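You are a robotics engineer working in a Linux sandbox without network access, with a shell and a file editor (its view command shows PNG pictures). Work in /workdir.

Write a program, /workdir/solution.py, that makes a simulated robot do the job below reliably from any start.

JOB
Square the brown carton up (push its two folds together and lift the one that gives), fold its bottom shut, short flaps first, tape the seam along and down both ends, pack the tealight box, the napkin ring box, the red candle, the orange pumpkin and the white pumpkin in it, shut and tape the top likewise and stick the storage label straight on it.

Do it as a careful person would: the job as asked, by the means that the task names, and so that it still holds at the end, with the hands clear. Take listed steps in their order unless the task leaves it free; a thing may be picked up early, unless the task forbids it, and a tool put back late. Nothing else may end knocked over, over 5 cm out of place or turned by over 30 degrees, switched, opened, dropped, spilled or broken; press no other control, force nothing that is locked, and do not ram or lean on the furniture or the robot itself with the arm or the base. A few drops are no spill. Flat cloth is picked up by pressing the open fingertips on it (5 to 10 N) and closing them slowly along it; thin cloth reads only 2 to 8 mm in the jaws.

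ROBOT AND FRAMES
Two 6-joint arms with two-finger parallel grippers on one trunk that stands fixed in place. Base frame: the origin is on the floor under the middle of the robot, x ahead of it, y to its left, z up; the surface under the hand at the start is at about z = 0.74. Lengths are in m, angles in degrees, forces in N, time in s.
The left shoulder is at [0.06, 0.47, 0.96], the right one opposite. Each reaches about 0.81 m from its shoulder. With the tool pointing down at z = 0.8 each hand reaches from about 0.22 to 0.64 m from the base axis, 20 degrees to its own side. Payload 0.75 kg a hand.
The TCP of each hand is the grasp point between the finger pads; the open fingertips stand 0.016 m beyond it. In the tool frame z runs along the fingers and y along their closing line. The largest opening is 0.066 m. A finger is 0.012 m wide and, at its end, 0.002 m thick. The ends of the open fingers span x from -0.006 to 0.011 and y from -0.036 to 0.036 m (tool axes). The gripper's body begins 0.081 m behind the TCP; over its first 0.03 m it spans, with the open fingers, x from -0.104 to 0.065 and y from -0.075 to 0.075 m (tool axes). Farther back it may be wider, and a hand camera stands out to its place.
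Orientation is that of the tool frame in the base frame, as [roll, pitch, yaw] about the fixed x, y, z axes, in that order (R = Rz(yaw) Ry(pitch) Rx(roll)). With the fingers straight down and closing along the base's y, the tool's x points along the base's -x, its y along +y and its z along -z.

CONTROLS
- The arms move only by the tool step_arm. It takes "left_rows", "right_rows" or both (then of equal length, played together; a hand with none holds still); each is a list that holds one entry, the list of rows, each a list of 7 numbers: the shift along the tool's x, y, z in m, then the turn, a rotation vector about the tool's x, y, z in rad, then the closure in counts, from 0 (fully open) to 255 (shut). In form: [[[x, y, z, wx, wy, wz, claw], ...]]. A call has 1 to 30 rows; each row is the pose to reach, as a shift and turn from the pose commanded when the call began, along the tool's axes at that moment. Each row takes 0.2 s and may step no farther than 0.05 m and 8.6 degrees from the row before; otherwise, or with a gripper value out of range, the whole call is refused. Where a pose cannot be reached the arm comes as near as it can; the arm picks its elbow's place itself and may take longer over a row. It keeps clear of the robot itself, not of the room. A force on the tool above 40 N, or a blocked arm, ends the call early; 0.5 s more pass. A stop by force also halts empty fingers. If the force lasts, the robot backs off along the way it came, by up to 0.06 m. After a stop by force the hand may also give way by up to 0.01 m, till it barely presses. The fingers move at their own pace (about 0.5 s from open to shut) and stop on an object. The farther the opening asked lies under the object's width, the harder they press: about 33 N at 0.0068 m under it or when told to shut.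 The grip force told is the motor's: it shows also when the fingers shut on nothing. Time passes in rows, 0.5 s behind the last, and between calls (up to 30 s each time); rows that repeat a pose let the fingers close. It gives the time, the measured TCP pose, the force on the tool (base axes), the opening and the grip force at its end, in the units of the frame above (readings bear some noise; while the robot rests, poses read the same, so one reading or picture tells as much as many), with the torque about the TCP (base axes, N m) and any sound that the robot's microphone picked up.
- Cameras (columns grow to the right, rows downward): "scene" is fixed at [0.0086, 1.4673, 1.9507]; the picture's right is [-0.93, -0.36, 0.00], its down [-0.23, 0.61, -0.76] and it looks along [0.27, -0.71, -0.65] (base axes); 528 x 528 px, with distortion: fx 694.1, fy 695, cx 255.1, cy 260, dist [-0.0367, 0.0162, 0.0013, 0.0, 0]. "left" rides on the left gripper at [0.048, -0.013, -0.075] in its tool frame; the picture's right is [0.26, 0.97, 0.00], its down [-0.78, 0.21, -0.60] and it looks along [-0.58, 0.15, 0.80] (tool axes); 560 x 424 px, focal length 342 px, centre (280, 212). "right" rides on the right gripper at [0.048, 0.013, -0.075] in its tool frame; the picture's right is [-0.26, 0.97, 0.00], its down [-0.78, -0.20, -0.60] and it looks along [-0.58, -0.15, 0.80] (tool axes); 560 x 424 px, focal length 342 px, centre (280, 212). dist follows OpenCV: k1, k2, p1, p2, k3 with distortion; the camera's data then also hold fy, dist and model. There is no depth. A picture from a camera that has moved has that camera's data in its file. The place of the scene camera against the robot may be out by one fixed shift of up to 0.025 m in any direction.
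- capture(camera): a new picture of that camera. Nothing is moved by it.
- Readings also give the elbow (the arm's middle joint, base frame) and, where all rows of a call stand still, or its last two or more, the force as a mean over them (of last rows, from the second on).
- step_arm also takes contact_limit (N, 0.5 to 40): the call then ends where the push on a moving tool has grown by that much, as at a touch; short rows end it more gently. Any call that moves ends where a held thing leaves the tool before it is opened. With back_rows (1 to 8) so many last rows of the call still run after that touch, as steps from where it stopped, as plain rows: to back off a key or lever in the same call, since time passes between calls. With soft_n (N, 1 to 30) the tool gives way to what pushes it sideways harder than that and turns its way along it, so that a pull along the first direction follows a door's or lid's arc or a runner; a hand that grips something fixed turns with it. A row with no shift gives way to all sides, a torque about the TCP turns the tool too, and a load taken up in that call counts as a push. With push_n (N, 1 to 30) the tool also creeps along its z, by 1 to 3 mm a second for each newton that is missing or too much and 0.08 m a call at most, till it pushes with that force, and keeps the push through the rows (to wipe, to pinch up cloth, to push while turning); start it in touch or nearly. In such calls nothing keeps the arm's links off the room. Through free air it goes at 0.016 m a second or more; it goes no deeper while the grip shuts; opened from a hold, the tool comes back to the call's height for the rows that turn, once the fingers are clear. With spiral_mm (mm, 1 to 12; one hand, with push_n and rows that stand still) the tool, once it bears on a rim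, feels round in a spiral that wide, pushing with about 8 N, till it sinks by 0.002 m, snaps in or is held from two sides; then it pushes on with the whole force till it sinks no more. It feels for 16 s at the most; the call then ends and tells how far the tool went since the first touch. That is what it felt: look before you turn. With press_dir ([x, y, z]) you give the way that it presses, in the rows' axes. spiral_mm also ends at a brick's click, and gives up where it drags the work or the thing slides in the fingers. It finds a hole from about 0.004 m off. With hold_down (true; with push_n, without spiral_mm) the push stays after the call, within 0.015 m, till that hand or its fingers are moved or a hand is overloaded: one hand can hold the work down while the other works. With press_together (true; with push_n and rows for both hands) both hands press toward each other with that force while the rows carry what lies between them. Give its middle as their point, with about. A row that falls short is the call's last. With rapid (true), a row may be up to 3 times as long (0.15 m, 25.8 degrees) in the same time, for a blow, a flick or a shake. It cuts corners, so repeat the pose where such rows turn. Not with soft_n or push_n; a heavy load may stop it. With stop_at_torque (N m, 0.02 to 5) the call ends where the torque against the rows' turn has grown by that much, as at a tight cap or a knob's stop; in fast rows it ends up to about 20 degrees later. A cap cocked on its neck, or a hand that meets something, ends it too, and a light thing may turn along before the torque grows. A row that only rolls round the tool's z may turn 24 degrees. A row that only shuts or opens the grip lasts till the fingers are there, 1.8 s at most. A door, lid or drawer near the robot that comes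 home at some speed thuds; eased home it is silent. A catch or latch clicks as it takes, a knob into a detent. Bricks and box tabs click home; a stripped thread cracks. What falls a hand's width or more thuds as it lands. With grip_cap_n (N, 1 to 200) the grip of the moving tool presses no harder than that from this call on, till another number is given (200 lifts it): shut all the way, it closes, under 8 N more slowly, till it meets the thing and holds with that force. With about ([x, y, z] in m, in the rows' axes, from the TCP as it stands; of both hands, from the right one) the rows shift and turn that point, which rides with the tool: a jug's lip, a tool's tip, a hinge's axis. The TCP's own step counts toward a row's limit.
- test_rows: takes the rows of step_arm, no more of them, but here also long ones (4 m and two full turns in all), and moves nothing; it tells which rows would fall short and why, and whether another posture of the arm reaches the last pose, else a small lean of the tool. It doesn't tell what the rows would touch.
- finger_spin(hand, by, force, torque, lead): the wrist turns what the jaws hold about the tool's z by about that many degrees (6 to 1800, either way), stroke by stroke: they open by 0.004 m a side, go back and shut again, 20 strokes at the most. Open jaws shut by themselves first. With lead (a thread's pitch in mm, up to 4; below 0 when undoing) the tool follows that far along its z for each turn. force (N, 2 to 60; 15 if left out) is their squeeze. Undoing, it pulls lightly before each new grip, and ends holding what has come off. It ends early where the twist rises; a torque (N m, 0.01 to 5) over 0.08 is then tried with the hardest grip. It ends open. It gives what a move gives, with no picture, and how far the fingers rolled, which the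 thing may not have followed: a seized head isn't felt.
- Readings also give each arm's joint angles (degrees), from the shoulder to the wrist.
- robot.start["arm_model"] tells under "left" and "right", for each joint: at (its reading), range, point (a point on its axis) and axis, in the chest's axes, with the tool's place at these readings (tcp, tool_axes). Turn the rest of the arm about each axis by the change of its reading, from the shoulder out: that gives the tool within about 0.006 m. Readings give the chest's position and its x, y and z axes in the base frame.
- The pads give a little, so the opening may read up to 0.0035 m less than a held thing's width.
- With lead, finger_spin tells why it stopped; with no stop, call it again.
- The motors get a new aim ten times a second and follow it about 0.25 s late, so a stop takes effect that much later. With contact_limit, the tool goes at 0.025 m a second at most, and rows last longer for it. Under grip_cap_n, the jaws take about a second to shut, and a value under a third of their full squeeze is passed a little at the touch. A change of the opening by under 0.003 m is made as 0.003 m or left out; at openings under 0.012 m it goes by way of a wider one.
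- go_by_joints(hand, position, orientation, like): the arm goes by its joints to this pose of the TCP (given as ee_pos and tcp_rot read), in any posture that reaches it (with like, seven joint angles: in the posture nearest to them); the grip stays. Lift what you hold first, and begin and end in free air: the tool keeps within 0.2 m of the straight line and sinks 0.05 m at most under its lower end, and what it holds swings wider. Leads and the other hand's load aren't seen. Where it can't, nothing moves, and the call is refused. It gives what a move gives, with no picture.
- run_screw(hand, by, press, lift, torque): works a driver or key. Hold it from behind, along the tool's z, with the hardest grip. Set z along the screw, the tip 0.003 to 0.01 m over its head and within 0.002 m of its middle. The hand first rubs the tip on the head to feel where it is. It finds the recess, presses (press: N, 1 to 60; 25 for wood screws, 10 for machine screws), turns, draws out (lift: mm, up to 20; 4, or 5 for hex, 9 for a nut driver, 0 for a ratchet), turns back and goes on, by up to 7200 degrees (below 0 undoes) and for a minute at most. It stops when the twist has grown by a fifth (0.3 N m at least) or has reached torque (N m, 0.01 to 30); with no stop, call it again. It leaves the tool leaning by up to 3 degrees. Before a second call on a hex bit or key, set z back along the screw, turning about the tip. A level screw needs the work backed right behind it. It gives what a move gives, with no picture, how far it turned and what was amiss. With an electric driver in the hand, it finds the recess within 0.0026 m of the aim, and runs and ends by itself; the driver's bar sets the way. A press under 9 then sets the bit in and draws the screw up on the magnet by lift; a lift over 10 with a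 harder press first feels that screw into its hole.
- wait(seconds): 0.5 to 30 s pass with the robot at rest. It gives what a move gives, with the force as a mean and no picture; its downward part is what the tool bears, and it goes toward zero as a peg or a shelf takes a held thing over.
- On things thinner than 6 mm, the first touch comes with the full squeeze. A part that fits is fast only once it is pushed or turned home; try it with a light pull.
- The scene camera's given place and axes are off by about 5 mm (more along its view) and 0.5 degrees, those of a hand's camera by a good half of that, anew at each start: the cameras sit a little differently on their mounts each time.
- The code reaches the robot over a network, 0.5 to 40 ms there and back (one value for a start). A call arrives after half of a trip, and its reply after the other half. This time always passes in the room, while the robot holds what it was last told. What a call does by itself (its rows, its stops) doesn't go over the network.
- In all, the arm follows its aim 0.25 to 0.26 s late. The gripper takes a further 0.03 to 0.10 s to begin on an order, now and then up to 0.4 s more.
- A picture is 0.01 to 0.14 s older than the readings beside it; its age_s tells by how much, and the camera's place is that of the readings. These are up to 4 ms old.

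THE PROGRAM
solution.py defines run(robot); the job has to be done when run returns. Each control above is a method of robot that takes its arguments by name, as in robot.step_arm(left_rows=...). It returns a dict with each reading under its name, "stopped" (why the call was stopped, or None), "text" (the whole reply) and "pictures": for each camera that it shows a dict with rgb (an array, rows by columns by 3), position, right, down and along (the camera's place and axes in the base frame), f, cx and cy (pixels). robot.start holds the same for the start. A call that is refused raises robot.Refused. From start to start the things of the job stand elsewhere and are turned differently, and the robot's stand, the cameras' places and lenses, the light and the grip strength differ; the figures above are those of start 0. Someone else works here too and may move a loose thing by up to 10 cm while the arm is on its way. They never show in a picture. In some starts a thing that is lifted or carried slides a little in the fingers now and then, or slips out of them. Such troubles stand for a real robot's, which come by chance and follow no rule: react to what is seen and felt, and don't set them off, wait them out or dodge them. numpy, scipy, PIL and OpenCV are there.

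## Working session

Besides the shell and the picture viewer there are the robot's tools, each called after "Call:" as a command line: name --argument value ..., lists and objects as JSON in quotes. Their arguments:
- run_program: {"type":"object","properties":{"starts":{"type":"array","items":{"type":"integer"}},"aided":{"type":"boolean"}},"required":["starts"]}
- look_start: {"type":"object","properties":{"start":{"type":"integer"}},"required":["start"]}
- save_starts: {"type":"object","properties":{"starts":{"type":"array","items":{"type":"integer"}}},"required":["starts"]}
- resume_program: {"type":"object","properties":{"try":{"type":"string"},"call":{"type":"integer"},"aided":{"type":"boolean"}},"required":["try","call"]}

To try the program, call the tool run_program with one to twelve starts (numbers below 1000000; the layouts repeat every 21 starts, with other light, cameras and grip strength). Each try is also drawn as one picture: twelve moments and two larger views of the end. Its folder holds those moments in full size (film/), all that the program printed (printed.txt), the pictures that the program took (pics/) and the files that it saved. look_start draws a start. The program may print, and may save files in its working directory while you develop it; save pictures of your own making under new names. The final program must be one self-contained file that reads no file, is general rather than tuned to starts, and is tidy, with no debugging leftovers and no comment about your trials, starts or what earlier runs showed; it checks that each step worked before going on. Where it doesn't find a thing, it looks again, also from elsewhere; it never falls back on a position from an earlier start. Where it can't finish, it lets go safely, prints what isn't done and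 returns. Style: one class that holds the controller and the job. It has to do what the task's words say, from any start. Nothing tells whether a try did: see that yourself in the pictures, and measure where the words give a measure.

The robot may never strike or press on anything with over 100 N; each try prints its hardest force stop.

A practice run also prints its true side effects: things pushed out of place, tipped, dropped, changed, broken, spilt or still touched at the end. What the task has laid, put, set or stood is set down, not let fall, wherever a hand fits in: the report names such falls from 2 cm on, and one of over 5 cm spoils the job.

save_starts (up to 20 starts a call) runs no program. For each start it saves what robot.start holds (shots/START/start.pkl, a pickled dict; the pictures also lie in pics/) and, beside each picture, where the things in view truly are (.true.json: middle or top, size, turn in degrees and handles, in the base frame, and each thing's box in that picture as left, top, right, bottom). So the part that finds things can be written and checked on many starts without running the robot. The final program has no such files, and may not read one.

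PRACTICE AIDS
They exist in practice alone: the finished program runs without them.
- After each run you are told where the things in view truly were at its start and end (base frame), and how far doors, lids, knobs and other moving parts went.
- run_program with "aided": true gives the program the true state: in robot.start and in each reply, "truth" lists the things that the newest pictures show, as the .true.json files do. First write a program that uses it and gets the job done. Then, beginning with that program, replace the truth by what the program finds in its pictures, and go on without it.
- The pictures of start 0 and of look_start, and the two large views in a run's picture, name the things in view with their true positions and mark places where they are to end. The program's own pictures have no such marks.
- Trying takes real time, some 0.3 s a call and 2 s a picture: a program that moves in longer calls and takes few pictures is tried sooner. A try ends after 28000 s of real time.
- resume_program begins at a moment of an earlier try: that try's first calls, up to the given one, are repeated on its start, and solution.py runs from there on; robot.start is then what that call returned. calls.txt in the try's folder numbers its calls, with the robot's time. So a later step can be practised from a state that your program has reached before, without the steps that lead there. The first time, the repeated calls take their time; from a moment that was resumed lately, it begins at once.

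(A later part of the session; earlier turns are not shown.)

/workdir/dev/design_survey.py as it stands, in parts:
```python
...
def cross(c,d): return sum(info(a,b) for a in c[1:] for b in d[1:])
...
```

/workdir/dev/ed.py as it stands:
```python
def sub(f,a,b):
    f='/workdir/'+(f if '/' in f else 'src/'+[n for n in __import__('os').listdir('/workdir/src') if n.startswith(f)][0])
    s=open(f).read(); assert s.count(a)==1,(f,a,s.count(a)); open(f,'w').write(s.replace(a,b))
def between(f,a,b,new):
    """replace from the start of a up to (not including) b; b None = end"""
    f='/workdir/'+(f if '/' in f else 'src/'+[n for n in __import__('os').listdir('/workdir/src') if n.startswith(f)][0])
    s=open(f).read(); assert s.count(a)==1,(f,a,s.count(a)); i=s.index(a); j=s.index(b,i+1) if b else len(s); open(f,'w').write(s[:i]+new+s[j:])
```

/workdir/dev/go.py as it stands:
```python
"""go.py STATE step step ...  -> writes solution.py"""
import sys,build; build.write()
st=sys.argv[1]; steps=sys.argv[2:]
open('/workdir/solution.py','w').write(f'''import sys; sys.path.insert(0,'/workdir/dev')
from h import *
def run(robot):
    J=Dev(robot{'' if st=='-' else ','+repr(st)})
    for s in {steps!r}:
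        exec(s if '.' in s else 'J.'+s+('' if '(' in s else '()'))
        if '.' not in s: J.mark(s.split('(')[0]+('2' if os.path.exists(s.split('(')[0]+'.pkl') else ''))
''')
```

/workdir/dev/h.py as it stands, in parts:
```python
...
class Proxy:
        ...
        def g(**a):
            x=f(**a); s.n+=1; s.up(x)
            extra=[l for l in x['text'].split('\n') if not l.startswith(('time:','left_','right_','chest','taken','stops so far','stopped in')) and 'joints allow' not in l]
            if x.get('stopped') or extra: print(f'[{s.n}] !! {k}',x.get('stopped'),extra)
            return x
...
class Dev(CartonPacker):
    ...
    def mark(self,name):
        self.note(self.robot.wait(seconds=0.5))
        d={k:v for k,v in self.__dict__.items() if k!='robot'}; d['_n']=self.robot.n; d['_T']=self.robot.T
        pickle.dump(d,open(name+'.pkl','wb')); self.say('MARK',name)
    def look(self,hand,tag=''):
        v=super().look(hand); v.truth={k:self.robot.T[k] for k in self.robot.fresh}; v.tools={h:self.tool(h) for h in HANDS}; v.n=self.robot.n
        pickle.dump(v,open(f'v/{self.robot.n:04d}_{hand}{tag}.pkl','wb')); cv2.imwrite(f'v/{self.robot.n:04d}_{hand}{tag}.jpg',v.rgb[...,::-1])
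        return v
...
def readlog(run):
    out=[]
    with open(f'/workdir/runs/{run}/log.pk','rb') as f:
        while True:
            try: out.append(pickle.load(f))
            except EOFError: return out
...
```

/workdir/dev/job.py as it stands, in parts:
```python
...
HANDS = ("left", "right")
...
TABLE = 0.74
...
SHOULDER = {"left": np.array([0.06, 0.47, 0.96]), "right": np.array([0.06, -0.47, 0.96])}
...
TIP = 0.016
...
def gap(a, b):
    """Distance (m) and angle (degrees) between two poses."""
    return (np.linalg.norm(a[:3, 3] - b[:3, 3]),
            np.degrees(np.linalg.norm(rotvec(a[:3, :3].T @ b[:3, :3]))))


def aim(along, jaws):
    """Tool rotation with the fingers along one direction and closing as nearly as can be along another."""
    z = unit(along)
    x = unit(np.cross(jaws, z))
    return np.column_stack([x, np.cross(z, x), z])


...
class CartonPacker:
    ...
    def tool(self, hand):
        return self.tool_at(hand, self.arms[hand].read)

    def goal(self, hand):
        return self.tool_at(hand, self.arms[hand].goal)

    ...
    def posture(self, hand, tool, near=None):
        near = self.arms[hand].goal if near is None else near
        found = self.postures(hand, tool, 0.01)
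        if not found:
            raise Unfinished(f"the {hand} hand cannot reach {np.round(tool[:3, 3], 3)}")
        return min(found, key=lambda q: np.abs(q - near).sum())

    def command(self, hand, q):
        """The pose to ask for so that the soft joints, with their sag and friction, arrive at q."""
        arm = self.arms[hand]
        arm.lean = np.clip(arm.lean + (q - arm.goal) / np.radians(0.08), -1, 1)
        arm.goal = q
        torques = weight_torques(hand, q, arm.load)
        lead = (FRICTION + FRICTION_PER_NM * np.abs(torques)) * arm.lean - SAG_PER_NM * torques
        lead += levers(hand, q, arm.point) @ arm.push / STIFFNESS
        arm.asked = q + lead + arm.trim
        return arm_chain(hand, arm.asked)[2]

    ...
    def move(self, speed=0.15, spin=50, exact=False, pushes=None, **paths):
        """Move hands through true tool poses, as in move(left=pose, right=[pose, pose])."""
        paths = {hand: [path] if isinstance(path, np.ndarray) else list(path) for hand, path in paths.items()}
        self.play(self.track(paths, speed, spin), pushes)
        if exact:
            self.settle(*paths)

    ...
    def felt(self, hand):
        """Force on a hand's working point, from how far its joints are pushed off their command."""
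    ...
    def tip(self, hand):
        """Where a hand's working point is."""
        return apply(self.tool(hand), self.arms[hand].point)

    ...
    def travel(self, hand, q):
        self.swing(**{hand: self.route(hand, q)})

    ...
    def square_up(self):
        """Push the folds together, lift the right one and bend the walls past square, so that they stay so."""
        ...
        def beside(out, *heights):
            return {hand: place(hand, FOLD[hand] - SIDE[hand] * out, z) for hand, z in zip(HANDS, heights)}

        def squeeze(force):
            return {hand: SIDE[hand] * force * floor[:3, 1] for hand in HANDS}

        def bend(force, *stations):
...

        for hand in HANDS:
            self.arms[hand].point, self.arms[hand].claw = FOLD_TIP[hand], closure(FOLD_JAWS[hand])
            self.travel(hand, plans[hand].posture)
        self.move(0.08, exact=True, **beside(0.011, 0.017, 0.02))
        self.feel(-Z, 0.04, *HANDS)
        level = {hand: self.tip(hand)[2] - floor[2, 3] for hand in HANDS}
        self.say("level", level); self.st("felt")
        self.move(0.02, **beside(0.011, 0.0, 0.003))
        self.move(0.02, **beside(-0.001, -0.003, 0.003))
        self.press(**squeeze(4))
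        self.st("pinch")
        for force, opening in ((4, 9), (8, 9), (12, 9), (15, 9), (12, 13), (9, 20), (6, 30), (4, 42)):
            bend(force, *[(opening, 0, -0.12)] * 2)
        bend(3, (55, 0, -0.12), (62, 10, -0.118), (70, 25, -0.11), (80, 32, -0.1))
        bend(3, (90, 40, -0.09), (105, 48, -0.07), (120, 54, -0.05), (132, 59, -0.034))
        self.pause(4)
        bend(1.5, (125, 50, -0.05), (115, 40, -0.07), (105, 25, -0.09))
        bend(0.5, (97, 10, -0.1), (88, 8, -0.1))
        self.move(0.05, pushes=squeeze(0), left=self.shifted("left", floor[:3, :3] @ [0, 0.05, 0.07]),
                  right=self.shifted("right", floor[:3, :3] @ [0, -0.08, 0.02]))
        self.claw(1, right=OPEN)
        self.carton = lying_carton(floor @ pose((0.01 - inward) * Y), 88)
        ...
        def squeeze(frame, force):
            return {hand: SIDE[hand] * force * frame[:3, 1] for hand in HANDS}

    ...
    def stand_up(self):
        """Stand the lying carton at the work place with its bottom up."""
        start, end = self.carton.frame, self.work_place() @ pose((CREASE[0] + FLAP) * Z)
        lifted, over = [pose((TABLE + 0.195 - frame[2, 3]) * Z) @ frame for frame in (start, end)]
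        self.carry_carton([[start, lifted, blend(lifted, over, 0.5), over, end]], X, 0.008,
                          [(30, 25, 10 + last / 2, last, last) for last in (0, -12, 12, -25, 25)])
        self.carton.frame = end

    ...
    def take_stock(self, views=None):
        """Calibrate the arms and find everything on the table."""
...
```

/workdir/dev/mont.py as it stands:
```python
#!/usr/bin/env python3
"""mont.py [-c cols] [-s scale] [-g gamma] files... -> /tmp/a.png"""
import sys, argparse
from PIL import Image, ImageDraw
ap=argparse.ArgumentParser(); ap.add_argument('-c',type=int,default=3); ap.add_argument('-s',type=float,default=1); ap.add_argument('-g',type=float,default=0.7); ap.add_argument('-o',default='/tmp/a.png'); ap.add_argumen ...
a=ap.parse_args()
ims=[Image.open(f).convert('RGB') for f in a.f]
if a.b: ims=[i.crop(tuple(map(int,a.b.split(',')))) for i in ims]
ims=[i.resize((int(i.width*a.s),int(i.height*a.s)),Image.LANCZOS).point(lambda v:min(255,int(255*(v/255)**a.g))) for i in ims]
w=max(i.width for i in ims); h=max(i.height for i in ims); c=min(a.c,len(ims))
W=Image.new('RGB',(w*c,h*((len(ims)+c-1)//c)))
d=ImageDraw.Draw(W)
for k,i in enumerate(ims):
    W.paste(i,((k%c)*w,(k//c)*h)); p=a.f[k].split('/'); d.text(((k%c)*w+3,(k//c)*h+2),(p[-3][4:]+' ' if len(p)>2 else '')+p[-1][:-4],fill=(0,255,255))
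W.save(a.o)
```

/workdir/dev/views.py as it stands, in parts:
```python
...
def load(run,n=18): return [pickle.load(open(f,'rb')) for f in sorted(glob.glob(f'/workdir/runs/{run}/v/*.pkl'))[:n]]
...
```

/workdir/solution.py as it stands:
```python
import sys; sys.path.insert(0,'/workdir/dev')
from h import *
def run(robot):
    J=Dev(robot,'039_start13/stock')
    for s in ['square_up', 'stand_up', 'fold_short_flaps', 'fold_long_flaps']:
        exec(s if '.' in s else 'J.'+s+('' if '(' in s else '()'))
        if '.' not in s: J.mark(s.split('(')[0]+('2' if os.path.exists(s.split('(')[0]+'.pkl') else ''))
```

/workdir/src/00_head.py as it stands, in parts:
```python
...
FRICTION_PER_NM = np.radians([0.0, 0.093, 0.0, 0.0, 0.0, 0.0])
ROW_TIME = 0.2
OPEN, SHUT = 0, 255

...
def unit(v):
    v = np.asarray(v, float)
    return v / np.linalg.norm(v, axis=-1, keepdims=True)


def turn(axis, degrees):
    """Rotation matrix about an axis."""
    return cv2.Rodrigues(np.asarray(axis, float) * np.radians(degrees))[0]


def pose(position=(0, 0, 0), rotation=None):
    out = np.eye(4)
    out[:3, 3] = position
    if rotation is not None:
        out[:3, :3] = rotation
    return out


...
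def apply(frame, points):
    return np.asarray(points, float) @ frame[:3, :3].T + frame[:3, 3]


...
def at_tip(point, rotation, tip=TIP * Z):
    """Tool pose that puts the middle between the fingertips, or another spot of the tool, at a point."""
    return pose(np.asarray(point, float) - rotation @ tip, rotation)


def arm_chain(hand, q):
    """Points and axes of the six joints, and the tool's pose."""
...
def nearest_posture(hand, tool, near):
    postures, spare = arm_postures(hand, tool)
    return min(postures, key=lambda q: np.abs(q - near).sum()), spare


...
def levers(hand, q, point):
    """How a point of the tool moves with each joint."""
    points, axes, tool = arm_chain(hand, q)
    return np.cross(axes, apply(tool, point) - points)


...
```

Call:
resume_program --try "039_start13" --call 39 --aided true

```text
start 13: the program crashed; ended at 90 s after 24 calls; force stops 0; side effects: decor carton right is still touched; decor carton back is still touched; decor carton left is still touched; picture: runs/041_start13/film.png
truly, at the start (base frame, m): brown carton middle [0.391, 0.14, 0.742], turned -94.0 degrees; tealight box middle [0.391, 0.502, 0.758], turned -53.0 degrees; brown carton inside top [0.342, 0.143, 0.828], turned -94.0 degrees; napkin ring box middle [0.628, 0.128, 0.76], turned 115.0 degrees; red candle middle [0.603, 0.229, 0.761], turned -4.0 degrees; orange pumpkin middle [0.509, 0.358, 0.762], turned 2.0 degrees; white pumpkin middle [0.293, 0.501, 0.762], turned -118.0 degrees; storage label middle [0.649, -0.373, 0.815], turned -125.0 degrees; brown carton back wall middle [0.379, -0.03, 0.752], turned to 178.0 degrees (shut 90.0, open 0.0); brown carton back bottom flap middle [0.281, -0.023, 0.752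], turned to 0.0 degrees (shut 90.0, open 0.0); brown carton back top flap middle [0.478, -0.037, 0.752], turned to 0.0 degrees (shut 90.0, open 0.0); brown carton front bottom flap middle [0.293, 0.147, 0.742], turned to 0.0 degrees (shut 90.0, open 0.0); brown carton left wall middle [0.394, 0.175, 0.749], turned to 2.0 degrees (shut 90.0, open 0.0); brown carton left bottom flap middle [0.299, 0.181, 0.749], turned to 0.0 degrees (shut 90.0, open 0.0); brown carton front top flap middle [0.49, 0.133, 0.742], turned to 0.0 degrees (shut 90.0, open 0.0); brown carton left top flap middle [0.488, 0.168, 0.749], turned to 0.0 degrees (shut 90.0, open 0.0)
truly, at the end (base frame, m): brown carton middle [0.396, 0.147, 0.746], turned -95.0 degrees; tealight box middle [0.391, 0.502, 0.758], turned -53.0 degrees; brown carton inside top [0.347, 0.153, 0.832], turned -95.0 degrees; napkin ring box middle [0.628, 0.128, 0.76], turned 115.0 degrees; red candle middle [0.603, 0.229, 0.761], turned -4.0 degrees; orange pumpkin middle [0.509, 0.358, 0.762], turned 2.0 degrees; white pumpkin middle [0.293, 0.501, 0.762], turned -118.0 degrees; storage label middle [0.649, -0.373, 0.815], turned -125.0 degrees; brown carton right wall middle [0.377, -0.057, 0.759], turned to 5.9 degrees (shut 90.0, open 0.0); brown carton left wall middle [0.4, 0.182, 0.757], turned to 5.9 degrees (shut 90.0, open 0.0); brown carton back wall middle [0.38, -0.021, 0.771], turned to 174.1 degrees (shut 90.0, open 0.0); brown carton right top flap middle [0.471, -0.066, 0.759], turned to 0.0 degrees (shut 90.0, open 0.0); brown carton left bottom flap middle [0.305, 0.192, 0.757], turned to 0.0 degrees (shut 90.0, open 0.0); brown carton left top flap middle [0.494, 0.173, 0.757], turned to 0.0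 degrees (shut 90.0, open 0.0); brown carton back bottom flap middle [0.282, -0.012, 0.771], turned to 0.0 degrees (shut 90.0, open 0.0); brown carton back top flap middle [0.479, -0.03, 0.771], turned to 0.0 degrees (shut 90.0, open 0.0)
truly, parts that move: brown carton back wall turns from 90 (shut) to 0 (open) degrees: 178 at the start, 170.4 to 178 on the way, 174.1 at the end; brown carton back bottom flap turns from 90 (shut) to 0 (open) degrees: 0 at the start, 0 to 0 on the way, 0 at the end; brown carton back top flap turns from 90 (shut) to 0 (open) degrees: 0 at the start, 0 to 0 on the way, 0 at the end; brown carton front bottom flap turns from 90 (shut) to 0 (open) degrees: 0 at the start, 0 to 0.1 on the way, 0.1 at the end; brown carton left wall turns from 90 (shut) to 0 (open) degrees: 2 at the start, 2 to 9.6 on the way, 5.9 at the end; brown carton left bottom flap turns from 90 (shut) to 0 (open) degrees: 0 at the start, 0 to 0 on the way, 0 at the end; brown carton front top flap turns from 90 (shut) to 0 (open) degrees: 0 at the start, 0 to 0 on the way, -0 at the end; brown carton left top flap turns from 90 (shut) to 0 (open) degrees: 0 at the start, 0 to 0 on the way, 0 at the end
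resumed 39 64.0 64.0
[45 70s] carton q0.54 err [-3.  0. -1.] y-0.5 skew -87.7 [0. 0. 0. 0.]
[45 70s]  lw=2.0 C(391 140 742 y-94 t0)
[56 82s] level {'left': np.float64(0.007076535254199601), 'right': np.float64(0.003767140970689087)}
[56 82s] felt lw=2.0 C(391 140 746 y-94 t2) |l e2,1,5 F-3.1,2.5,6 w66.1 |r e0,0,5 F-1.7,-2.0,6 w23.4
[59 86s] pinch lw=2.0 C(396 147 743 y-96 t0) |l e4,10,4 F-3.9,10.3,5 w64.3 |r e-3,9,2 F0.1,-0.9,-5 w24.1
[60 87s] bend -0 lw=2.0 C(396 147 749 y-96 t3) |l e4,10,4 F-3.2,9.2,4 w64.3 |r e-5,9,1 F0.8,0.8,-10 w23.8
[61 88s] bend 1 lw=2.0 C(396 148 749 y-96 t3) |l e4,10,4 F-4.2,13.9,3 w64.6 |r e-5,11,2 F0.8,-2.7,-6 w24.5
[62 89s] bend 5 lw=9.6 C(395 147 742 y-96 t0) |l e3,7,4 F-5.3,18.1,6 w66.1 |r e-4,12,2 F1.5,-5.4,-12 w25.6
[63] !! step_arm stopped in row 2 (left hand): the arm was blocked (hand on something outside); the commanded pose is now the measured one []
Traceback (most recent call last):
  File "solution.py", line 6, in run
    exec(s if '.' in s else 'J.'+s+('' if '(' in s else '()'))
    ~~~~^^^^^^^^^^^^^^^^^^^^^^^^^^^^^^^^^^^^^^^^^^^^^^^^^^^^^^
  File "<string>", line 1, in <module>
  File "/workdir/dev/job.py", line 1131, in square_up
    bend(force, *[(opening, 0, -0.12)] * 2)
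    ~~~~^^^^^^^^^^^^^^^^^^^^^^^^^^^^^^^^^^^
  File "/workdir/dev/job.py", line 1113, in bend
    self.move(0.05, pushes=squeeze(force), **paths)
    ~~~~~~~~~^^^^^^^^^^^^^^^^^^^^^^^^^^^^^^^^^^^^^^
  File "/workdir/dev/job.py", line 513, in move
    self.play(self.track(paths, speed, spin), pushes)
    ~~~~~~~~~^^^^^^^^^^^^^^^^^^^^^^^^^^^^^^^^^^^^^^^^
  File "/workdir/dev/job.py", line 487, in play
    raise Unfinished(f"a move was stopped: {reply['stopped']}")
job.Unfinished: a move was stopped: stopped in row 2 (left hand): the arm was blocked (hand on something outside); the commanded pose is now the measured one
```

```bash
cd /workdir && python3 - <<'EOF'
import sys,glob; sys.path.insert(0,'dev')
from h import *
for r in sorted(glob.glob('runs/*/log.pk')):
    try: L=readlog(r.split('/')[1])
    except Exception as e: continue
    best=(0,);bq=(0,)
    for e in L:
        for h in HANDS:
            try: n,t,sent,read=e[h][:4]
            except Exception: continue
            if sent is None or np.shape(sent)!=(4,4): continue
            q=nearest_posture(h,sent,read)[0]; g=gap(sent,arm_chain(h,read)[2])
            best=max(best,(round(g[0]*1e3),round(g[1],1),n,h)); bq=max(bq,(float(np.degrees(abs(q-read)).max().round(1)),int(abs(q-read).argmax()),n,h))
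    if best[0]>40 or bq[0]>6: print(r,best,bq)
EOF
```

```text
runs/010_start5/log.pk (44, np.float64(3.8), 48, 'right') (5.1, 1, 48, 'right')
runs/011_start5/log.pk (60, np.float64(5.6), 61, 'left') (6.2, 0, 61, 'left')
runs/026_start5/log.pk (76, np.float64(10.4), 131, 'right') (5.9, 0, 131, 'left')
runs/029_start5/log.pk (164, np.float64(17.1), 137, 'right') (125.2, 4, 141, 'right')
runs/036_start5/log.pk (28, np.float64(3.1), 86, 'right') (11.7, 3, 61, 'right')
runs/037_start5/log.pk (32, np.float64(3.2), 88, 'left') (11.7, 3, 61, 'right')
runs/041_start13/log.pk (64, np.float64(6.4), 63, 'left') (8.6, 0, 63, 'left')
```

```bash
cd /workdir && grep -l blocked runs/*/printed.txt; grep -h blocked runs/0[0-3]*/printed.txt | cut -c1-150
python3 - <<'EOF'
import sys; sys.path.insert(0,'dev')
from ed import *
sub('10','lead += levers(hand, q, arm.point) @ arm.push / STIFFNESS','''strain = levers(hand, q, arm.point) @ arm.push / STIFFNESS
        lead += strain / max(1, np.linalg.norm(strain @ levers(hand, q, TIP * Z)) / MOST_LAG)''')
sub('00','ROW_TIME = 0.2\n','MOST_LAG = 0.047\nROW_TIME = 0.2\n')
between('40','        self.move(0.02, **beside(0.011, 0.0, 0.003))','        bend(3, (55','''        self.move(0.02, **beside(0.011, 0.002, 0.003))
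        self.move(0.02, **beside(0.0, 0.002, 0.003))
        self.move(0.01, pushes=squeeze(4), **beside(0.0, -0.003, 0.003))
        self.st("pinch")
        for force, opening in ((4, 9), (8, 9), (12, 9), (12, 13), (9, 20), (6, 30), (4, 42)):
            bend(force, *[(opening, 0, -0.12)] * 2)
''')
EOF
python3 dev/go.py 039_start13/stock square_up stand_up fold_short_flaps fold_long_flaps
```

```text
runs/029_start5/printed.txt
runs/041_start13/printed.txt
[141] !! step_arm stopped in row 5 (right hand): the arm was blocked; the commanded pose is now the measured one []
```

Call:
resume_program --try "039_start13" --call 39 --aided true

```text
start 13: the program crashed; ended at 139 s after 50 calls; force stops 0; side effects: decor carton right is still touched; decor carton left is still touched; picture: runs/042_start13/film.png
truly, at the start (base frame, m): brown carton middle [0.391, 0.14, 0.742], turned -94.0 degrees; tealight box middle [0.391, 0.502, 0.758], turned -53.0 degrees; brown carton inside top [0.342, 0.143, 0.828], turned -94.0 degrees; napkin ring box middle [0.628, 0.128, 0.76], turned 115.0 degrees; red candle middle [0.603, 0.229, 0.761], turned -4.0 degrees; orange pumpkin middle [0.509, 0.358, 0.762], turned 2.0 degrees; white pumpkin middle [0.293, 0.501, 0.762], turned -118.0 degrees; storage label middle [0.649, -0.373, 0.815], turned -125.0 degrees; brown carton back wall middle [0.379, -0.03, 0.752], turned to 178.0 degrees (shut 90.0, open 0.0); brown carton back bottom flap middle [0.281, -0.023, 0.752], turned to 0.0 degrees (shut 90.0, open 0.0); brown carton back top flap middle [0.478, -0.037, 0.752], turned to 0.0 degrees (shut 90.0, open 0.0); brown carton front bottom flap middle [0.293, 0.147, 0.742], turned to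 0.0 degrees (shut 90.0, open 0.0); brown carton left wall middle [0.394, 0.175, 0.749], turned to 2.0 degrees (shut 90.0, open 0.0); brown carton left bottom flap middle [0.299, 0.181, 0.749], turned to 0.0 degrees (shut 90.0, open 0.0); brown carton front top flap middle [0.49, 0.133, 0.742], turned to 0.0 degrees (shut 90.0, open 0.0); brown carton left top flap middle [0.488, 0.168, 0.749], turned to 0.0 degrees (shut 90.0, open 0.0)
truly, at the end (base frame, m): brown carton middle [0.384, 0.042, 0.776], turned -93.0 degrees; tealight box middle [0.391, 0.502, 0.758], turned -53.0 degrees; napkin ring box middle [0.628, 0.128, 0.76], turned 115.0 degrees; red candle middle [0.603, 0.229, 0.761], turned -4.0 degrees; orange pumpkin middle [0.509, 0.358, 0.762], turned 2.0 degrees; white pumpkin middle [0.293, 0.501, 0.762], turned -118.0 degrees; storage label middle [0.649, -0.373, 0.815], turned -125.0 degrees; brown carton left wall middle [0.39, 0.129, 0.824], turned to 52.5 degrees (shut 90.0, open 0.0); brown carton right wall middle [0.375, -0.104, 0.891], turned to 52.5 degrees (shut 90.0, open 0.0); brown carton left bottom flap middle [0.295, 0.135, 0.824], turned to 0.0 degrees (shut 90.0, open 0.0); brown carton right bottom flap middle [0.281, -0.098, 0.891], turned to -0.0 degrees (shut 90.0, open 0.0); brown carton left top flap middle [0.484, 0.123, 0.824], turned to 0.0 degrees (shut 90.0, open 0.0); brown carton right top flap middle [0.47, -0.11, 0.891], turned to 0.0 degrees (shut 90.0, open 0.0); brown carton back wall middle [0.381, -0.017, 0.938], turned to 127.5 degrees (shut 90.0, open 0.0); brown carton front bottom flap middle [0.286, 0.048, 0.776], turned to 0.0 degrees (shut 90.0, open 0.0); brown carton back bottom flap middle [0.282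, -0.011, 0.938], turned to 0.1 degrees (shut 90.0, open 0.0)
truly, parts that move: brown carton back wall turns from 90 (shut) to 0 (open) degrees: 178 at the start, 45 to 178 on the way, 127.5 at the end; brown carton back bottom flap turns from 90 (shut) to 0 (open) degrees: 0 at the start, 0 to 0.1 on the way, 0.1 at the end; brown carton back top flap turns from 90 (shut) to 0 (open) degrees: 0 at the start, 0 to 0.1 on the way, 0.1 at the end; brown carton front bottom flap turns from 90 (shut) to 0 (open) degrees: 0 at the start, 0 to 0 on the way, 0 at the end; brown carton left wall turns from 90 (shut) to 0 (open) degrees: 2 at the start, 2 to 135 on the way, 52.5 at the end; brown carton left bottom flap turns from 90 (shut) to 0 (open) degrees: 0 at the start, 0 to 0 on the way, 0 at the end; brown carton front top flap turns from 90 (shut) to 0 (open) degrees: 0 at the start, 0 to 0.6 on the way, 0.5 at the end; brown carton left top flap turns from 90 (shut) to 0 (open) degrees: 0 at the start, 0 to 0 on the way, 0 at the end
 y-94 t1) |l e2,-1,4 F-2.5,10.2,2 w66.1 |r e0,2,-1 F1.8,-4.3,-12 w25.4
[64 90s] bend 5 lw=8.6 C(391 140 742 y-94 t0) |l e1,-1,4 F-2.5,14.4,2 w66.1 |r e0,3,-1 F1.8,-7.6,-16 w26.1
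[65 91s] bend 5 lw=12.0 C(392 140 742 y-94 t0) |l e1,-2,4 F-3.0,14.6,-1 w66.1 |r e1,3,-3 F3.9,-5.4,-29 w26.5
[66 92s] bend 6 lw=20.4 C(392 139 742 y-94 t0) |l e2,-2,3 F-3.1,11.7,1 w66.1 |r e2,3,1 F3.6,-3.6,-24 w25.7
[67 94s] bend 6 lw=31.2 C(392 139 742 y-94 t0) |l e2,-2,3 F-2.8,8.3,2 w65.7 |r e3,3,3 F3.4,-1.4,-17 w25.0
[68 95s] bend 7 lw=44.0 C(393 138 742 y-94 t0) |l e2,-2,4 F-1.9,5.8,6 w66.1 |r e2,3,3 F1.8,-1.4,-6 w24.3
[69 100s] bend 5 lw=82.0 C(379 30 807 y-93 t33) |l e-2,-3,-1 F0.3,1.7,-7 w66.1 |r e-1,2,1 F-2.5,-4.3,-4 w23.9
[70 104s] bend 7 lw=135.0 C(378 58 847 y-95 t62) |l e-3,-5,1 F0.7,1.1,-0 w66.1 |r e-4,3,-1 F-2.4,-4.8,-2 w24.1
[72 111s] bend 1 lw=105.9 C(380 50 795 y-95 t27) |l e-1,0,0 F0.8,1.3,8 w66.1 |r e0,0,-1 F0.7,-0.8,4 w24.1
[73 114s] bend -15 lw=89.3 C(386 35 758 y-94 t8) |l e3,9,-3 F-0.6,4.1,9 w66.1 |r e9,-8,1 F0.7,-2.6,2 w24.1
[81 124s] carton q0.49 err [-2.  3. -0.] y-0.1 skew -6.9 [0. 0. 0. 0.]
[81 124s]  rw=83.3 C(382 34 742 y-94 t0)
[82 126s] MARK square_up
[82 126s] work place 0.38 -0.02 30 0.0
[82 126s] plan left clamp ('left', 0, 0, 30, 25, 10.0, 0, 0) 23
[83 130s] plan right clamp ('right', 0, 0, 30, 25, 10.0, 0, 0) 28
[89 139s] clamp rw=52.5 C(384 42 776 y-93 t17) |l e-15,-18,4 F-0.7,1.8,-1 w66.1 |r e-12,13,5 F-0.1,-1.2,-1 w66.1
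Traceback (most recent call last):
  File "solution.py", line 6, in run
    exec(s if '.' in s else 'J.'+s+('' if '(' in s else '()'))
    ~~~~^^^^^^^^^^^^^^^^^^^^^^^^^^^^^^^^^^^^^^^^^^^^^^^^^^^^^^
  File "<string>", line 1, in <module>
  File "/workdir/dev/job.py", line 1208, in stand_up
    self.carry_carton([[start, lifted, blend(lifted, over, 0.5), over, end]], X, 0.008,
    ~~~~~~~~~~~~~~~~~^^^^^^^^^^^^^^^^^^^^^^^^^^^^^^^^^^^^^^^^^^^^^^^^^^^^^^^^^^^^^^^^^^
  File "/workdir/dev/job.py", line 1197, in carry_carton
    raise Unfinished("the carton is not between the hands")
job.Unfinished: the carton is not between the hands
```

```bash
cd /workdir && ls runs/042_start13/film; python3 dev/mont.py -c 3 -s 1 $(ls runs/042_start13/film/* | tail -4) runs/042_start13/v/008*_fit.jpg; python3 - <<'EOF'
import sys; sys.path.insert(0,'dev')
from h import *
L=readlog('042_start13'); d=pickle.load(open('runs/042_start13/square_up.pkl','rb'))
for e in L[-7:]:
    print(e['left'][0],*[apply(d['arms'][h].base@arm_chain(h,e[h][3]+d['arms'][h].offsets)[2],TIP*Z) for h in HANDS],e['left'][6],e['right'][6])
print(d['carton'].frame)
EOF
```

```text
00_35s.png
01_64s.png
02_70s.png
03_80s.png
04_86s.png
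05_91s.png
06_100s.png
07_108s.png
08_114s.png
09_129s.png
10_137s.png
11_139s.png
83 [0.3821 0.1766 0.8455] [ 0.3463 -0.1226  1.0581] [-0.1 -1.3  1.8] [-4.1 -1.2 -1.7]
84 [0.3819 0.1765 0.8446] [ 0.3615 -0.1234  0.8372] [ 0.7 -0.1  1.1] [1.6 0.3 2.4]
85 [0.3815 0.1767 0.8446] [ 0.3592 -0.1245  0.8355] [-2.1  0.  -1.1] [ 3.5  1.9 -4.7]
86 [0.3834 0.1762 0.8482] [ 0.3601 -0.1236  0.8412] [-0.9 -0.5 -4.3] [ 0.9  1.4 -3.7]
87 [0.3856 0.176  0.849 ] [ 0.3621 -0.1231  0.8418] [ 0.4 -0.4  3.1] [-2.  -1.9  2.5]
88 [0.3832 0.1537 0.8302] [ 0.3639 -0.0968  0.8302] [-3.6  2.8  2.1] [-3.4 -3.2  2.7]
89 [0.3659 0.1351 0.8327] [ 0.3498 -0.0831  0.8323] [-3.3  3.   0.7] [-3.  -4.1  1.5]
[[ 0.      0.0749 -0.9972  0.3799]
 [-0.      0.9972  0.0749  0.0277]
 [ 1.      0.      0.      0.8277]
 [ 0.      0.      0.      1.    ]]
```

View /tmp/a.png

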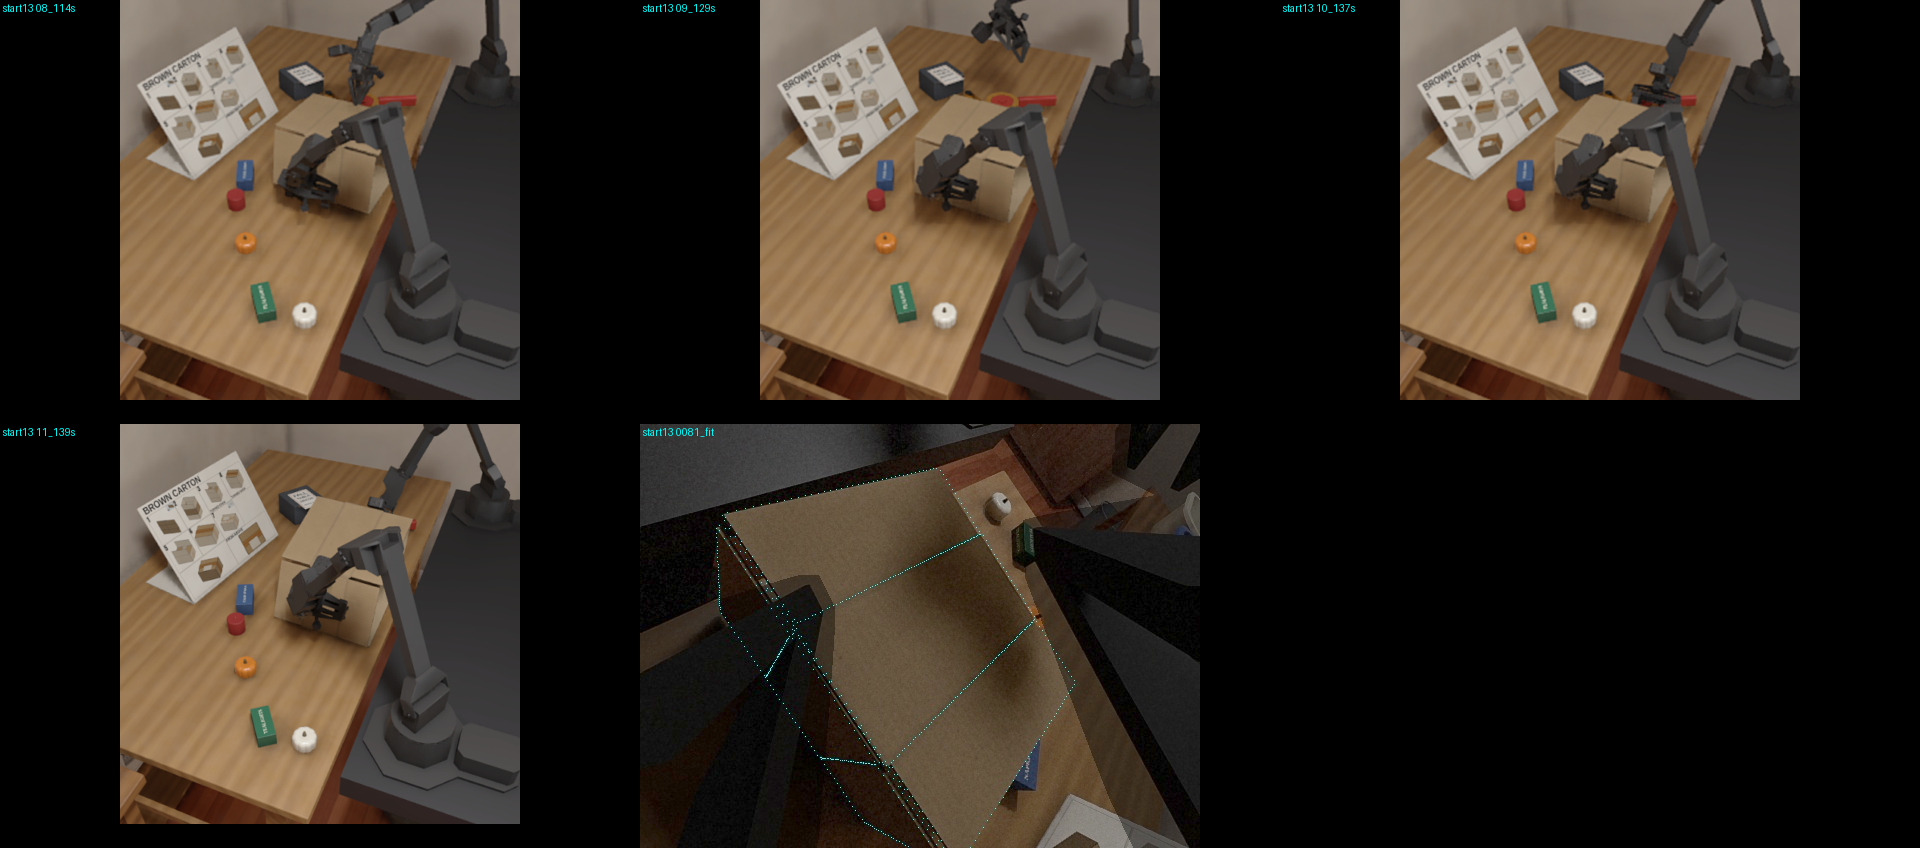

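```bash
cd /workdir; cat > solution.py <<'EOF'
import sys; sys.path.insert(0,'/workdir/dev')
from h import *
class D(Dev):
    def press(s,rows=3,**f):
        for k in range(0,8):
            if k: super().press(2,**{h:v*k/7 for h,v in f.items()})
            s.st(k); T=s.robot.T; print(*[(s.tip(h)-T[h+' wall']['centre']).round(3) for h in HANDS])
            if k in (0,3): s.look('right'); s.look('left')
            if T['right wall']['now']<70: break
        s.look('right'); s.look('left'); raise SystemExit
def run(robot):
    J=D(robot,'042_start13/square_up'); J.stand_up()
EOF
```

```text
(no output)
```

Call:
resume_program --try "042_start13" --call 82 --aided true

```text
start 13: the program ran to its end; ended at 142 s after 16 calls; force stops 0; side effects: decor carton right is still touched; decor carton left is still touched; picture: runs/043_start13/film.png
truly, at the start (base frame, m): brown carton middle [0.391, 0.14, 0.742], turned -94.0 degrees; tealight box middle [0.391, 0.502, 0.758], turned -53.0 degrees; brown carton inside top [0.342, 0.143, 0.828], turned -94.0 degrees; napkin ring box middle [0.628, 0.128, 0.76], turned 115.0 degrees; red candle middle [0.603, 0.229, 0.761], turned -4.0 degrees; orange pumpkin middle [0.509, 0.358, 0.762], turned 2.0 degrees; white pumpkin middle [0.293, 0.501, 0.762], turned -118.0 degrees; storage label middle [0.649, -0.373, 0.815], turned -125.0 degrees; brown carton back wall middle [0.379, -0.03, 0.752], turned to 178.0 degrees (shut 90.0, open 0.0); brown carton back bottom flap middle [0.281, -0.023, 0.752], turned to 0.0 degrees (shut 90.0, open 0.0); brown carton back top flap middle [0.478, -0.037, 0.752], turned to 0.0 degrees (shut 90.0, open 0.0); brown carton front bottom flap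 middle [0.293, 0.147, 0.742], turned to 0.0 degrees (shut 90.0, open 0.0); brown carton left wall middle [0.394, 0.175, 0.749], turned to 2.0 degrees (shut 90.0, open 0.0); brown carton left bottom flap middle [0.299, 0.181, 0.749], turned to 0.0 degrees (shut 90.0, open 0.0); brown carton front top flap middle [0.49, 0.133, 0.742], turned to 0.0 degrees (shut 90.0, open 0.0); brown carton left top flap middle [0.488, 0.168, 0.749], turned to 0.0 degrees (shut 90.0, open 0.0)
truly, at the end (base frame, m): brown carton middle [0.384, 0.04, 0.763], turned -94.0 degrees; tealight box middle [0.391, 0.502, 0.758], turned -53.0 degrees; napkin ring box middle [0.628, 0.128, 0.76], turned 115.0 degrees; red candle middle [0.603, 0.229, 0.761], turned -4.0 degrees; orange pumpkin middle [0.509, 0.358, 0.762], turned 2.0 degrees; white pumpkin middle [0.293, 0.501, 0.762], turned -118.0 degrees; storage label middle [0.649, -0.373, 0.815], turned -125.0 degrees; brown carton left wall middle [0.391, 0.138, 0.826], turned to 65.0 degrees (shut 90.0, open 0.0); brown carton right wall middle [0.374, -0.101, 0.868], turned to 65.0 degrees (shut 90.0, open 0.0); brown carton left bottom flap middle [0.296, 0.145, 0.826], turned to 0.0 degrees (shut 90.0, open 0.0); brown carton right bottom flap middle [0.28, -0.095, 0.867], turned to -0.0 degrees (shut 90.0, open 0.0); brown carton left top flap middle [0.485, 0.132, 0.826], turned to 0.0 degrees (shut 90.0, open 0.0); brown carton right top flap middle [0.469, -0.108, 0.867], turned to 0.0 degrees (shut 90.0, open 0.0); brown carton back wall middle [0.381, -0.003, 0.931], turned to 115.0 degrees (shut 90.0, open 0.0); brown carton front bottom flap middle [0.285, 0.047, 0.763], turned to 0.0 degrees (shut 90.0, open 0.0); brown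 carton back bottom flap middle [0.282, 0.004, 0.931], turned to 0.1 degrees (shut 90.0, open 0.0)
truly, parts that move: brown carton back wall turns from 90 (shut) to 0 (open) degrees: 178 at the start, 45 to 178 on the way, 115 at the end; brown carton back bottom flap turns from 90 (shut) to 0 (open) degrees: 0 at the start, 0 to 0.1 on the way, 0.1 at the end; brown carton back top flap turns from 90 (shut) to 0 (open) degrees: 0 at the start, 0 to 0.1 on the way, 0.1 at the end; brown carton front bottom flap turns from 90 (shut) to 0 (open) degrees: 0 at the start, 0 to 0 on the way, 0 at the end; brown carton left wall turns from 90 (shut) to 0 (open) degrees: 2 at the start, 2 to 135 on the way, 65 at the end; brown carton left bottom flap turns from 90 (shut) to 0 (open) degrees: 0 at the start, 0 to 0 on the way, 0 at the end; brown carton front top flap turns from 90 (shut) to 0 (open) degrees: 0 at the start, 0 to 0.5 on the way, 0.5 at the end; brown carton left top flap turns from 90 (shut) to 0 (open) degrees: 0 at the start, 0 to 0 on the way, 0 at the end
resumed 82 125.6 125.6
[82 126s] work place 0.38 -0.02 30 0.0
[82 126s] plan left clamp ('left', 0, 0, 30, 25, 10.0, 0, 0) 23
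[83 130s] plan right clamp ('right', 0, 0, 30, 25, 10.0, 0, 0) 28
[88 138s] 0 rw=83.4 C(382 36 742 y-94 t0) |l e1,1,0 F-1.9,2.0,1 w66.1 |r e0,0,3 F-3.3,-4.6,1 w66.1
[-0.009  0.006  0.001] [-0.01  -0.001  0.002]
[91 139s] 1 rw=83.3 C(382 36 742 y-94 t0) |l e2,1,0 F0.2,1.2,1 w66.1 |r e1,0,1 F-1.7,-3.4,-0 w66.1
[-0.007  0.007  0.   ] [-0.009 -0.     0.   ]
[92 140s] 2 rw=83.3 C(382 36 742 y-94 t0) |l e2,1,0 F0.5,2.0,1 w66.1 |r e1,0,2 F-0.4,-2.6,-0 w66.1
[-0.007  0.007  0.   ] [-0.008 -0.     0.001]
[93 141s] 3 rw=83.3 C(382 36 742 y-94 t0) |l e2,1,0 F-0.8,4.2,0 w66.1 |r e1,0,2 F-1.1,-4.5,0 w66.1
[-0.008  0.007  0.   ] [-0.008 -0.     0.001]
[96 142s] 4 rw=65.3 C(384 40 763 y-94 t10) |l e-5,-8,2 F-0.4,2.0,1 w66.1 |r e-4,5,2 F-0.1,-2.0,-0 w66.1
[-0.015  0.007  0.004] [-0.015  0.01  -0.038]
```

```bash
cd /workdir; cat > solution.py <<'EOF'
import sys; sys.path.insert(0,'/workdir/dev')
from h import *
def run(robot):
    J=Dev(robot,'039_start13/stock'); h='left'
    first=True
    for claw,ly,lx in ((0,-30,0),(0,-8,0),(0,0,0),(0,8,0),(0,30,0),(0,0,10),(0,0,-10),(255,0,0),(255,25,0),(255,-25,0)):
        c=np.array(J.robot.T['brown carton']['centre']); p=c*[1,1,0]+[0,0,TABLE+.011]
        out=unit((p-SHOULDER[h])*[1,1,0]); d=np.cross(Z,out)
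        R=aim(-Z,d)@turn(Y,ly)@turn(X,lx)
        T=at_tip(p+Z*(.033*abs(np.sin(np.radians(lx)))),R)
        J.arms[h].claw=claw
        if first: J.travel(h,J.posture(h,pose(.03*Z)@T)); first=False
        J.move(left=pose(.012*Z)@T,pushes={h:0*Z}); J.move(.03,left=T); J.press(left=-10*Z)
        o=[]
        for s in (1,-1,0):
            J.move(.04,left=pose(.02*s*d)@T); o.append('%d/%d'%(((J.goal(h)-J.tool(h))[:3,3]@d)*1e3,(J.robot.T['brown carton']['centre']-c)@d*1e3))
        print(claw,ly,lx,'lag/carton',*o,'Fz %.0f'%J.felt(h)[2],'mount z',round((R@-X)[2],2))
        J.move(left=pose(.02*Z)@T,pushes={h:0*Z})
EOF
```

```text
(no output)
```

Call:
resume_program --try "039_start13" --call 39 --aided true

```text
start 13: the program ran to its end; ended at 144 s after 71 calls; force stops 0; side effects: none; picture: runs/044_start13/film.png
truly, at the start (base frame, m): brown carton middle [0.391, 0.14, 0.742], turned -94.0 degrees; tealight box middle [0.391, 0.502, 0.758], turned -53.0 degrees; brown carton inside top [0.342, 0.143, 0.828], turned -94.0 degrees; napkin ring box middle [0.628, 0.128, 0.76], turned 115.0 degrees; red candle middle [0.603, 0.229, 0.761], turned -4.0 degrees; orange pumpkin middle [0.509, 0.358, 0.762], turned 2.0 degrees; white pumpkin middle [0.293, 0.501, 0.762], turned -118.0 degrees; storage label middle [0.649, -0.373, 0.815], turned -125.0 degrees; brown carton back wall middle [0.379, -0.03, 0.752], turned to 178.0 degrees (shut 90.0, open 0.0); brown carton back bottom flap middle [0.281, -0.023, 0.752], turned to 0.0 degrees (shut 90.0, open 0.0); brown carton back top flap middle [0.478, -0.037, 0.752], turned to 0.0 degrees (shut 90.0, open 0.0); brown carton front bottom flap middle [0.293, 0.147, 0.742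], turned to 0.0 degrees (shut 90.0, open 0.0); brown carton left wall middle [0.394, 0.175, 0.749], turned to 2.0 degrees (shut 90.0, open 0.0); brown carton left bottom flap middle [0.299, 0.181, 0.749], turned to 0.0 degrees (shut 90.0, open 0.0); brown carton front top flap middle [0.49, 0.133, 0.742], turned to 0.0 degrees (shut 90.0, open 0.0); brown carton left top flap middle [0.488, 0.168, 0.749], turned to 0.0 degrees (shut 90.0, open 0.0)
truly, at the end (base frame, m): brown carton middle [0.392, 0.132, 0.742], turned -94.0 degrees; tealight box middle [0.391, 0.502, 0.758], turned -53.0 degrees; brown carton inside top [0.343, 0.135, 0.828], turned -94.0 degrees; napkin ring box middle [0.628, 0.128, 0.76], turned 115.0 degrees; red candle middle [0.603, 0.229, 0.761], turned -4.0 degrees; orange pumpkin middle [0.509, 0.358, 0.762], turned 2.0 degrees; white pumpkin middle [0.293, 0.501, 0.762], turned -118.0 degrees; storage label middle [0.649, -0.373, 0.815], turned -125.0 degrees; brown carton left wall middle [0.394, 0.167, 0.749], turned to 2.0 degrees (shut 90.0, open 0.0); brown carton left bottom flap middle [0.3, 0.173, 0.749], turned to 0.0 degrees (shut 90.0, open 0.0); brown carton front bottom flap middle [0.294, 0.138, 0.742], turned to 0.0 degrees (shut 90.0, open 0.0); brown carton left top flap middle [0.489, 0.161, 0.749], turned to 0.0 degrees (shut 90.0, open 0.0); brown carton front top flap middle [0.491, 0.126, 0.742], turned to 0.0 degrees (shut 90.0, open 0.0); brown carton back wall middle [0.382, -0.038, 0.752], turned to 178.0 degrees (shut 90.0, open 0.0); brown carton back bottom flap middle [0.283, -0.031, 0.752], turned to 0.0 degrees (shut 90.0, open 0.0); brown carton back top flap middle [0.48, -0.044, 0.752], turned to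 0.0 degrees (shut 90.0, open 0.0)
truly, parts that move: brown carton back wall turns from 90 (shut) to 0 (open) degrees: 178 at the start, 178 to 178 on the way, 178 at the end; brown carton back bottom flap turns from 90 (shut) to 0 (open) degrees: 0 at the start, 0 to 0 on the way, 0 at the end; brown carton back top flap turns from 90 (shut) to 0 (open) degrees: 0 at the start, 0 to 0 on the way, 0 at the end; brown carton front bottom flap turns from 90 (shut) to 0 (open) degrees: 0 at the start, 0 to 0 on the way, 0 at the end; brown carton left wall turns from 90 (shut) to 0 (open) degrees: 2 at the start, 2 to 2 on the way, 2 at the end; brown carton left bottom flap turns from 90 (shut) to 0 (open) degrees: 0 at the start, 0 to 0 on the way, 0 at the end; brown carton front top flap turns from 90 (shut) to 0 (open) degrees: 0 at the start, 0 to 0 on the way, 0 at the end; brown carton left top flap turns from 90 (shut) to 0 (open) degrees: 0 at the start, 0 to 0 on the way, 0 at the end
resumed 39 64.0 64.0
0 -30 0 lag/carton 18/0 -19/0 1/0 Fz 16 mount z 0.5
0 -8 0 lag/carton 19/0 -19/0 0/0 Fz 16 mount z 0.14
0 0 0 lag/carton 19/0 -19/0 0/0 Fz 13 mount z 0.0
0 8 0 lag/carton 19/0 -19/0 0/0 Fz 12 mount z -0.14
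0 30 0 lag/carton 19/0 -18/-2 1/-1 Fz 13 mount z -0.5
0 0 10 lag/carton 17/0 -14/-5 4/-5 Fz 4 mount z 0.0
0 0 -10 lag/carton 15/3 -23/3 -3/3 Fz 14 mount z 0.0
255 0 0 lag/carton 18/0 -21/0 -1/0 Fz 12 mount z 0.0
255 25 0 lag/carton 19/0 -18/0 1/0 Fz 11 mount z -0.42
255 -25 0 lag/carton 19/0 -20/0 0/0 Fz 17 mount z 0.42
```

```bash
cd /workdir; cat > solution.py <<'EOF'
import sys; sys.path.insert(0,'/workdir/dev')
from h import *
def run(robot):
    J=Dev(robot)
    J.take_stock(); J.mark('stock')
    for name in ('square_up','stand_up','fold_short_flaps','fold_long_flaps'):
        getattr(J,name)(); J.mark(name)
EOF
```

```text
(no output)
```

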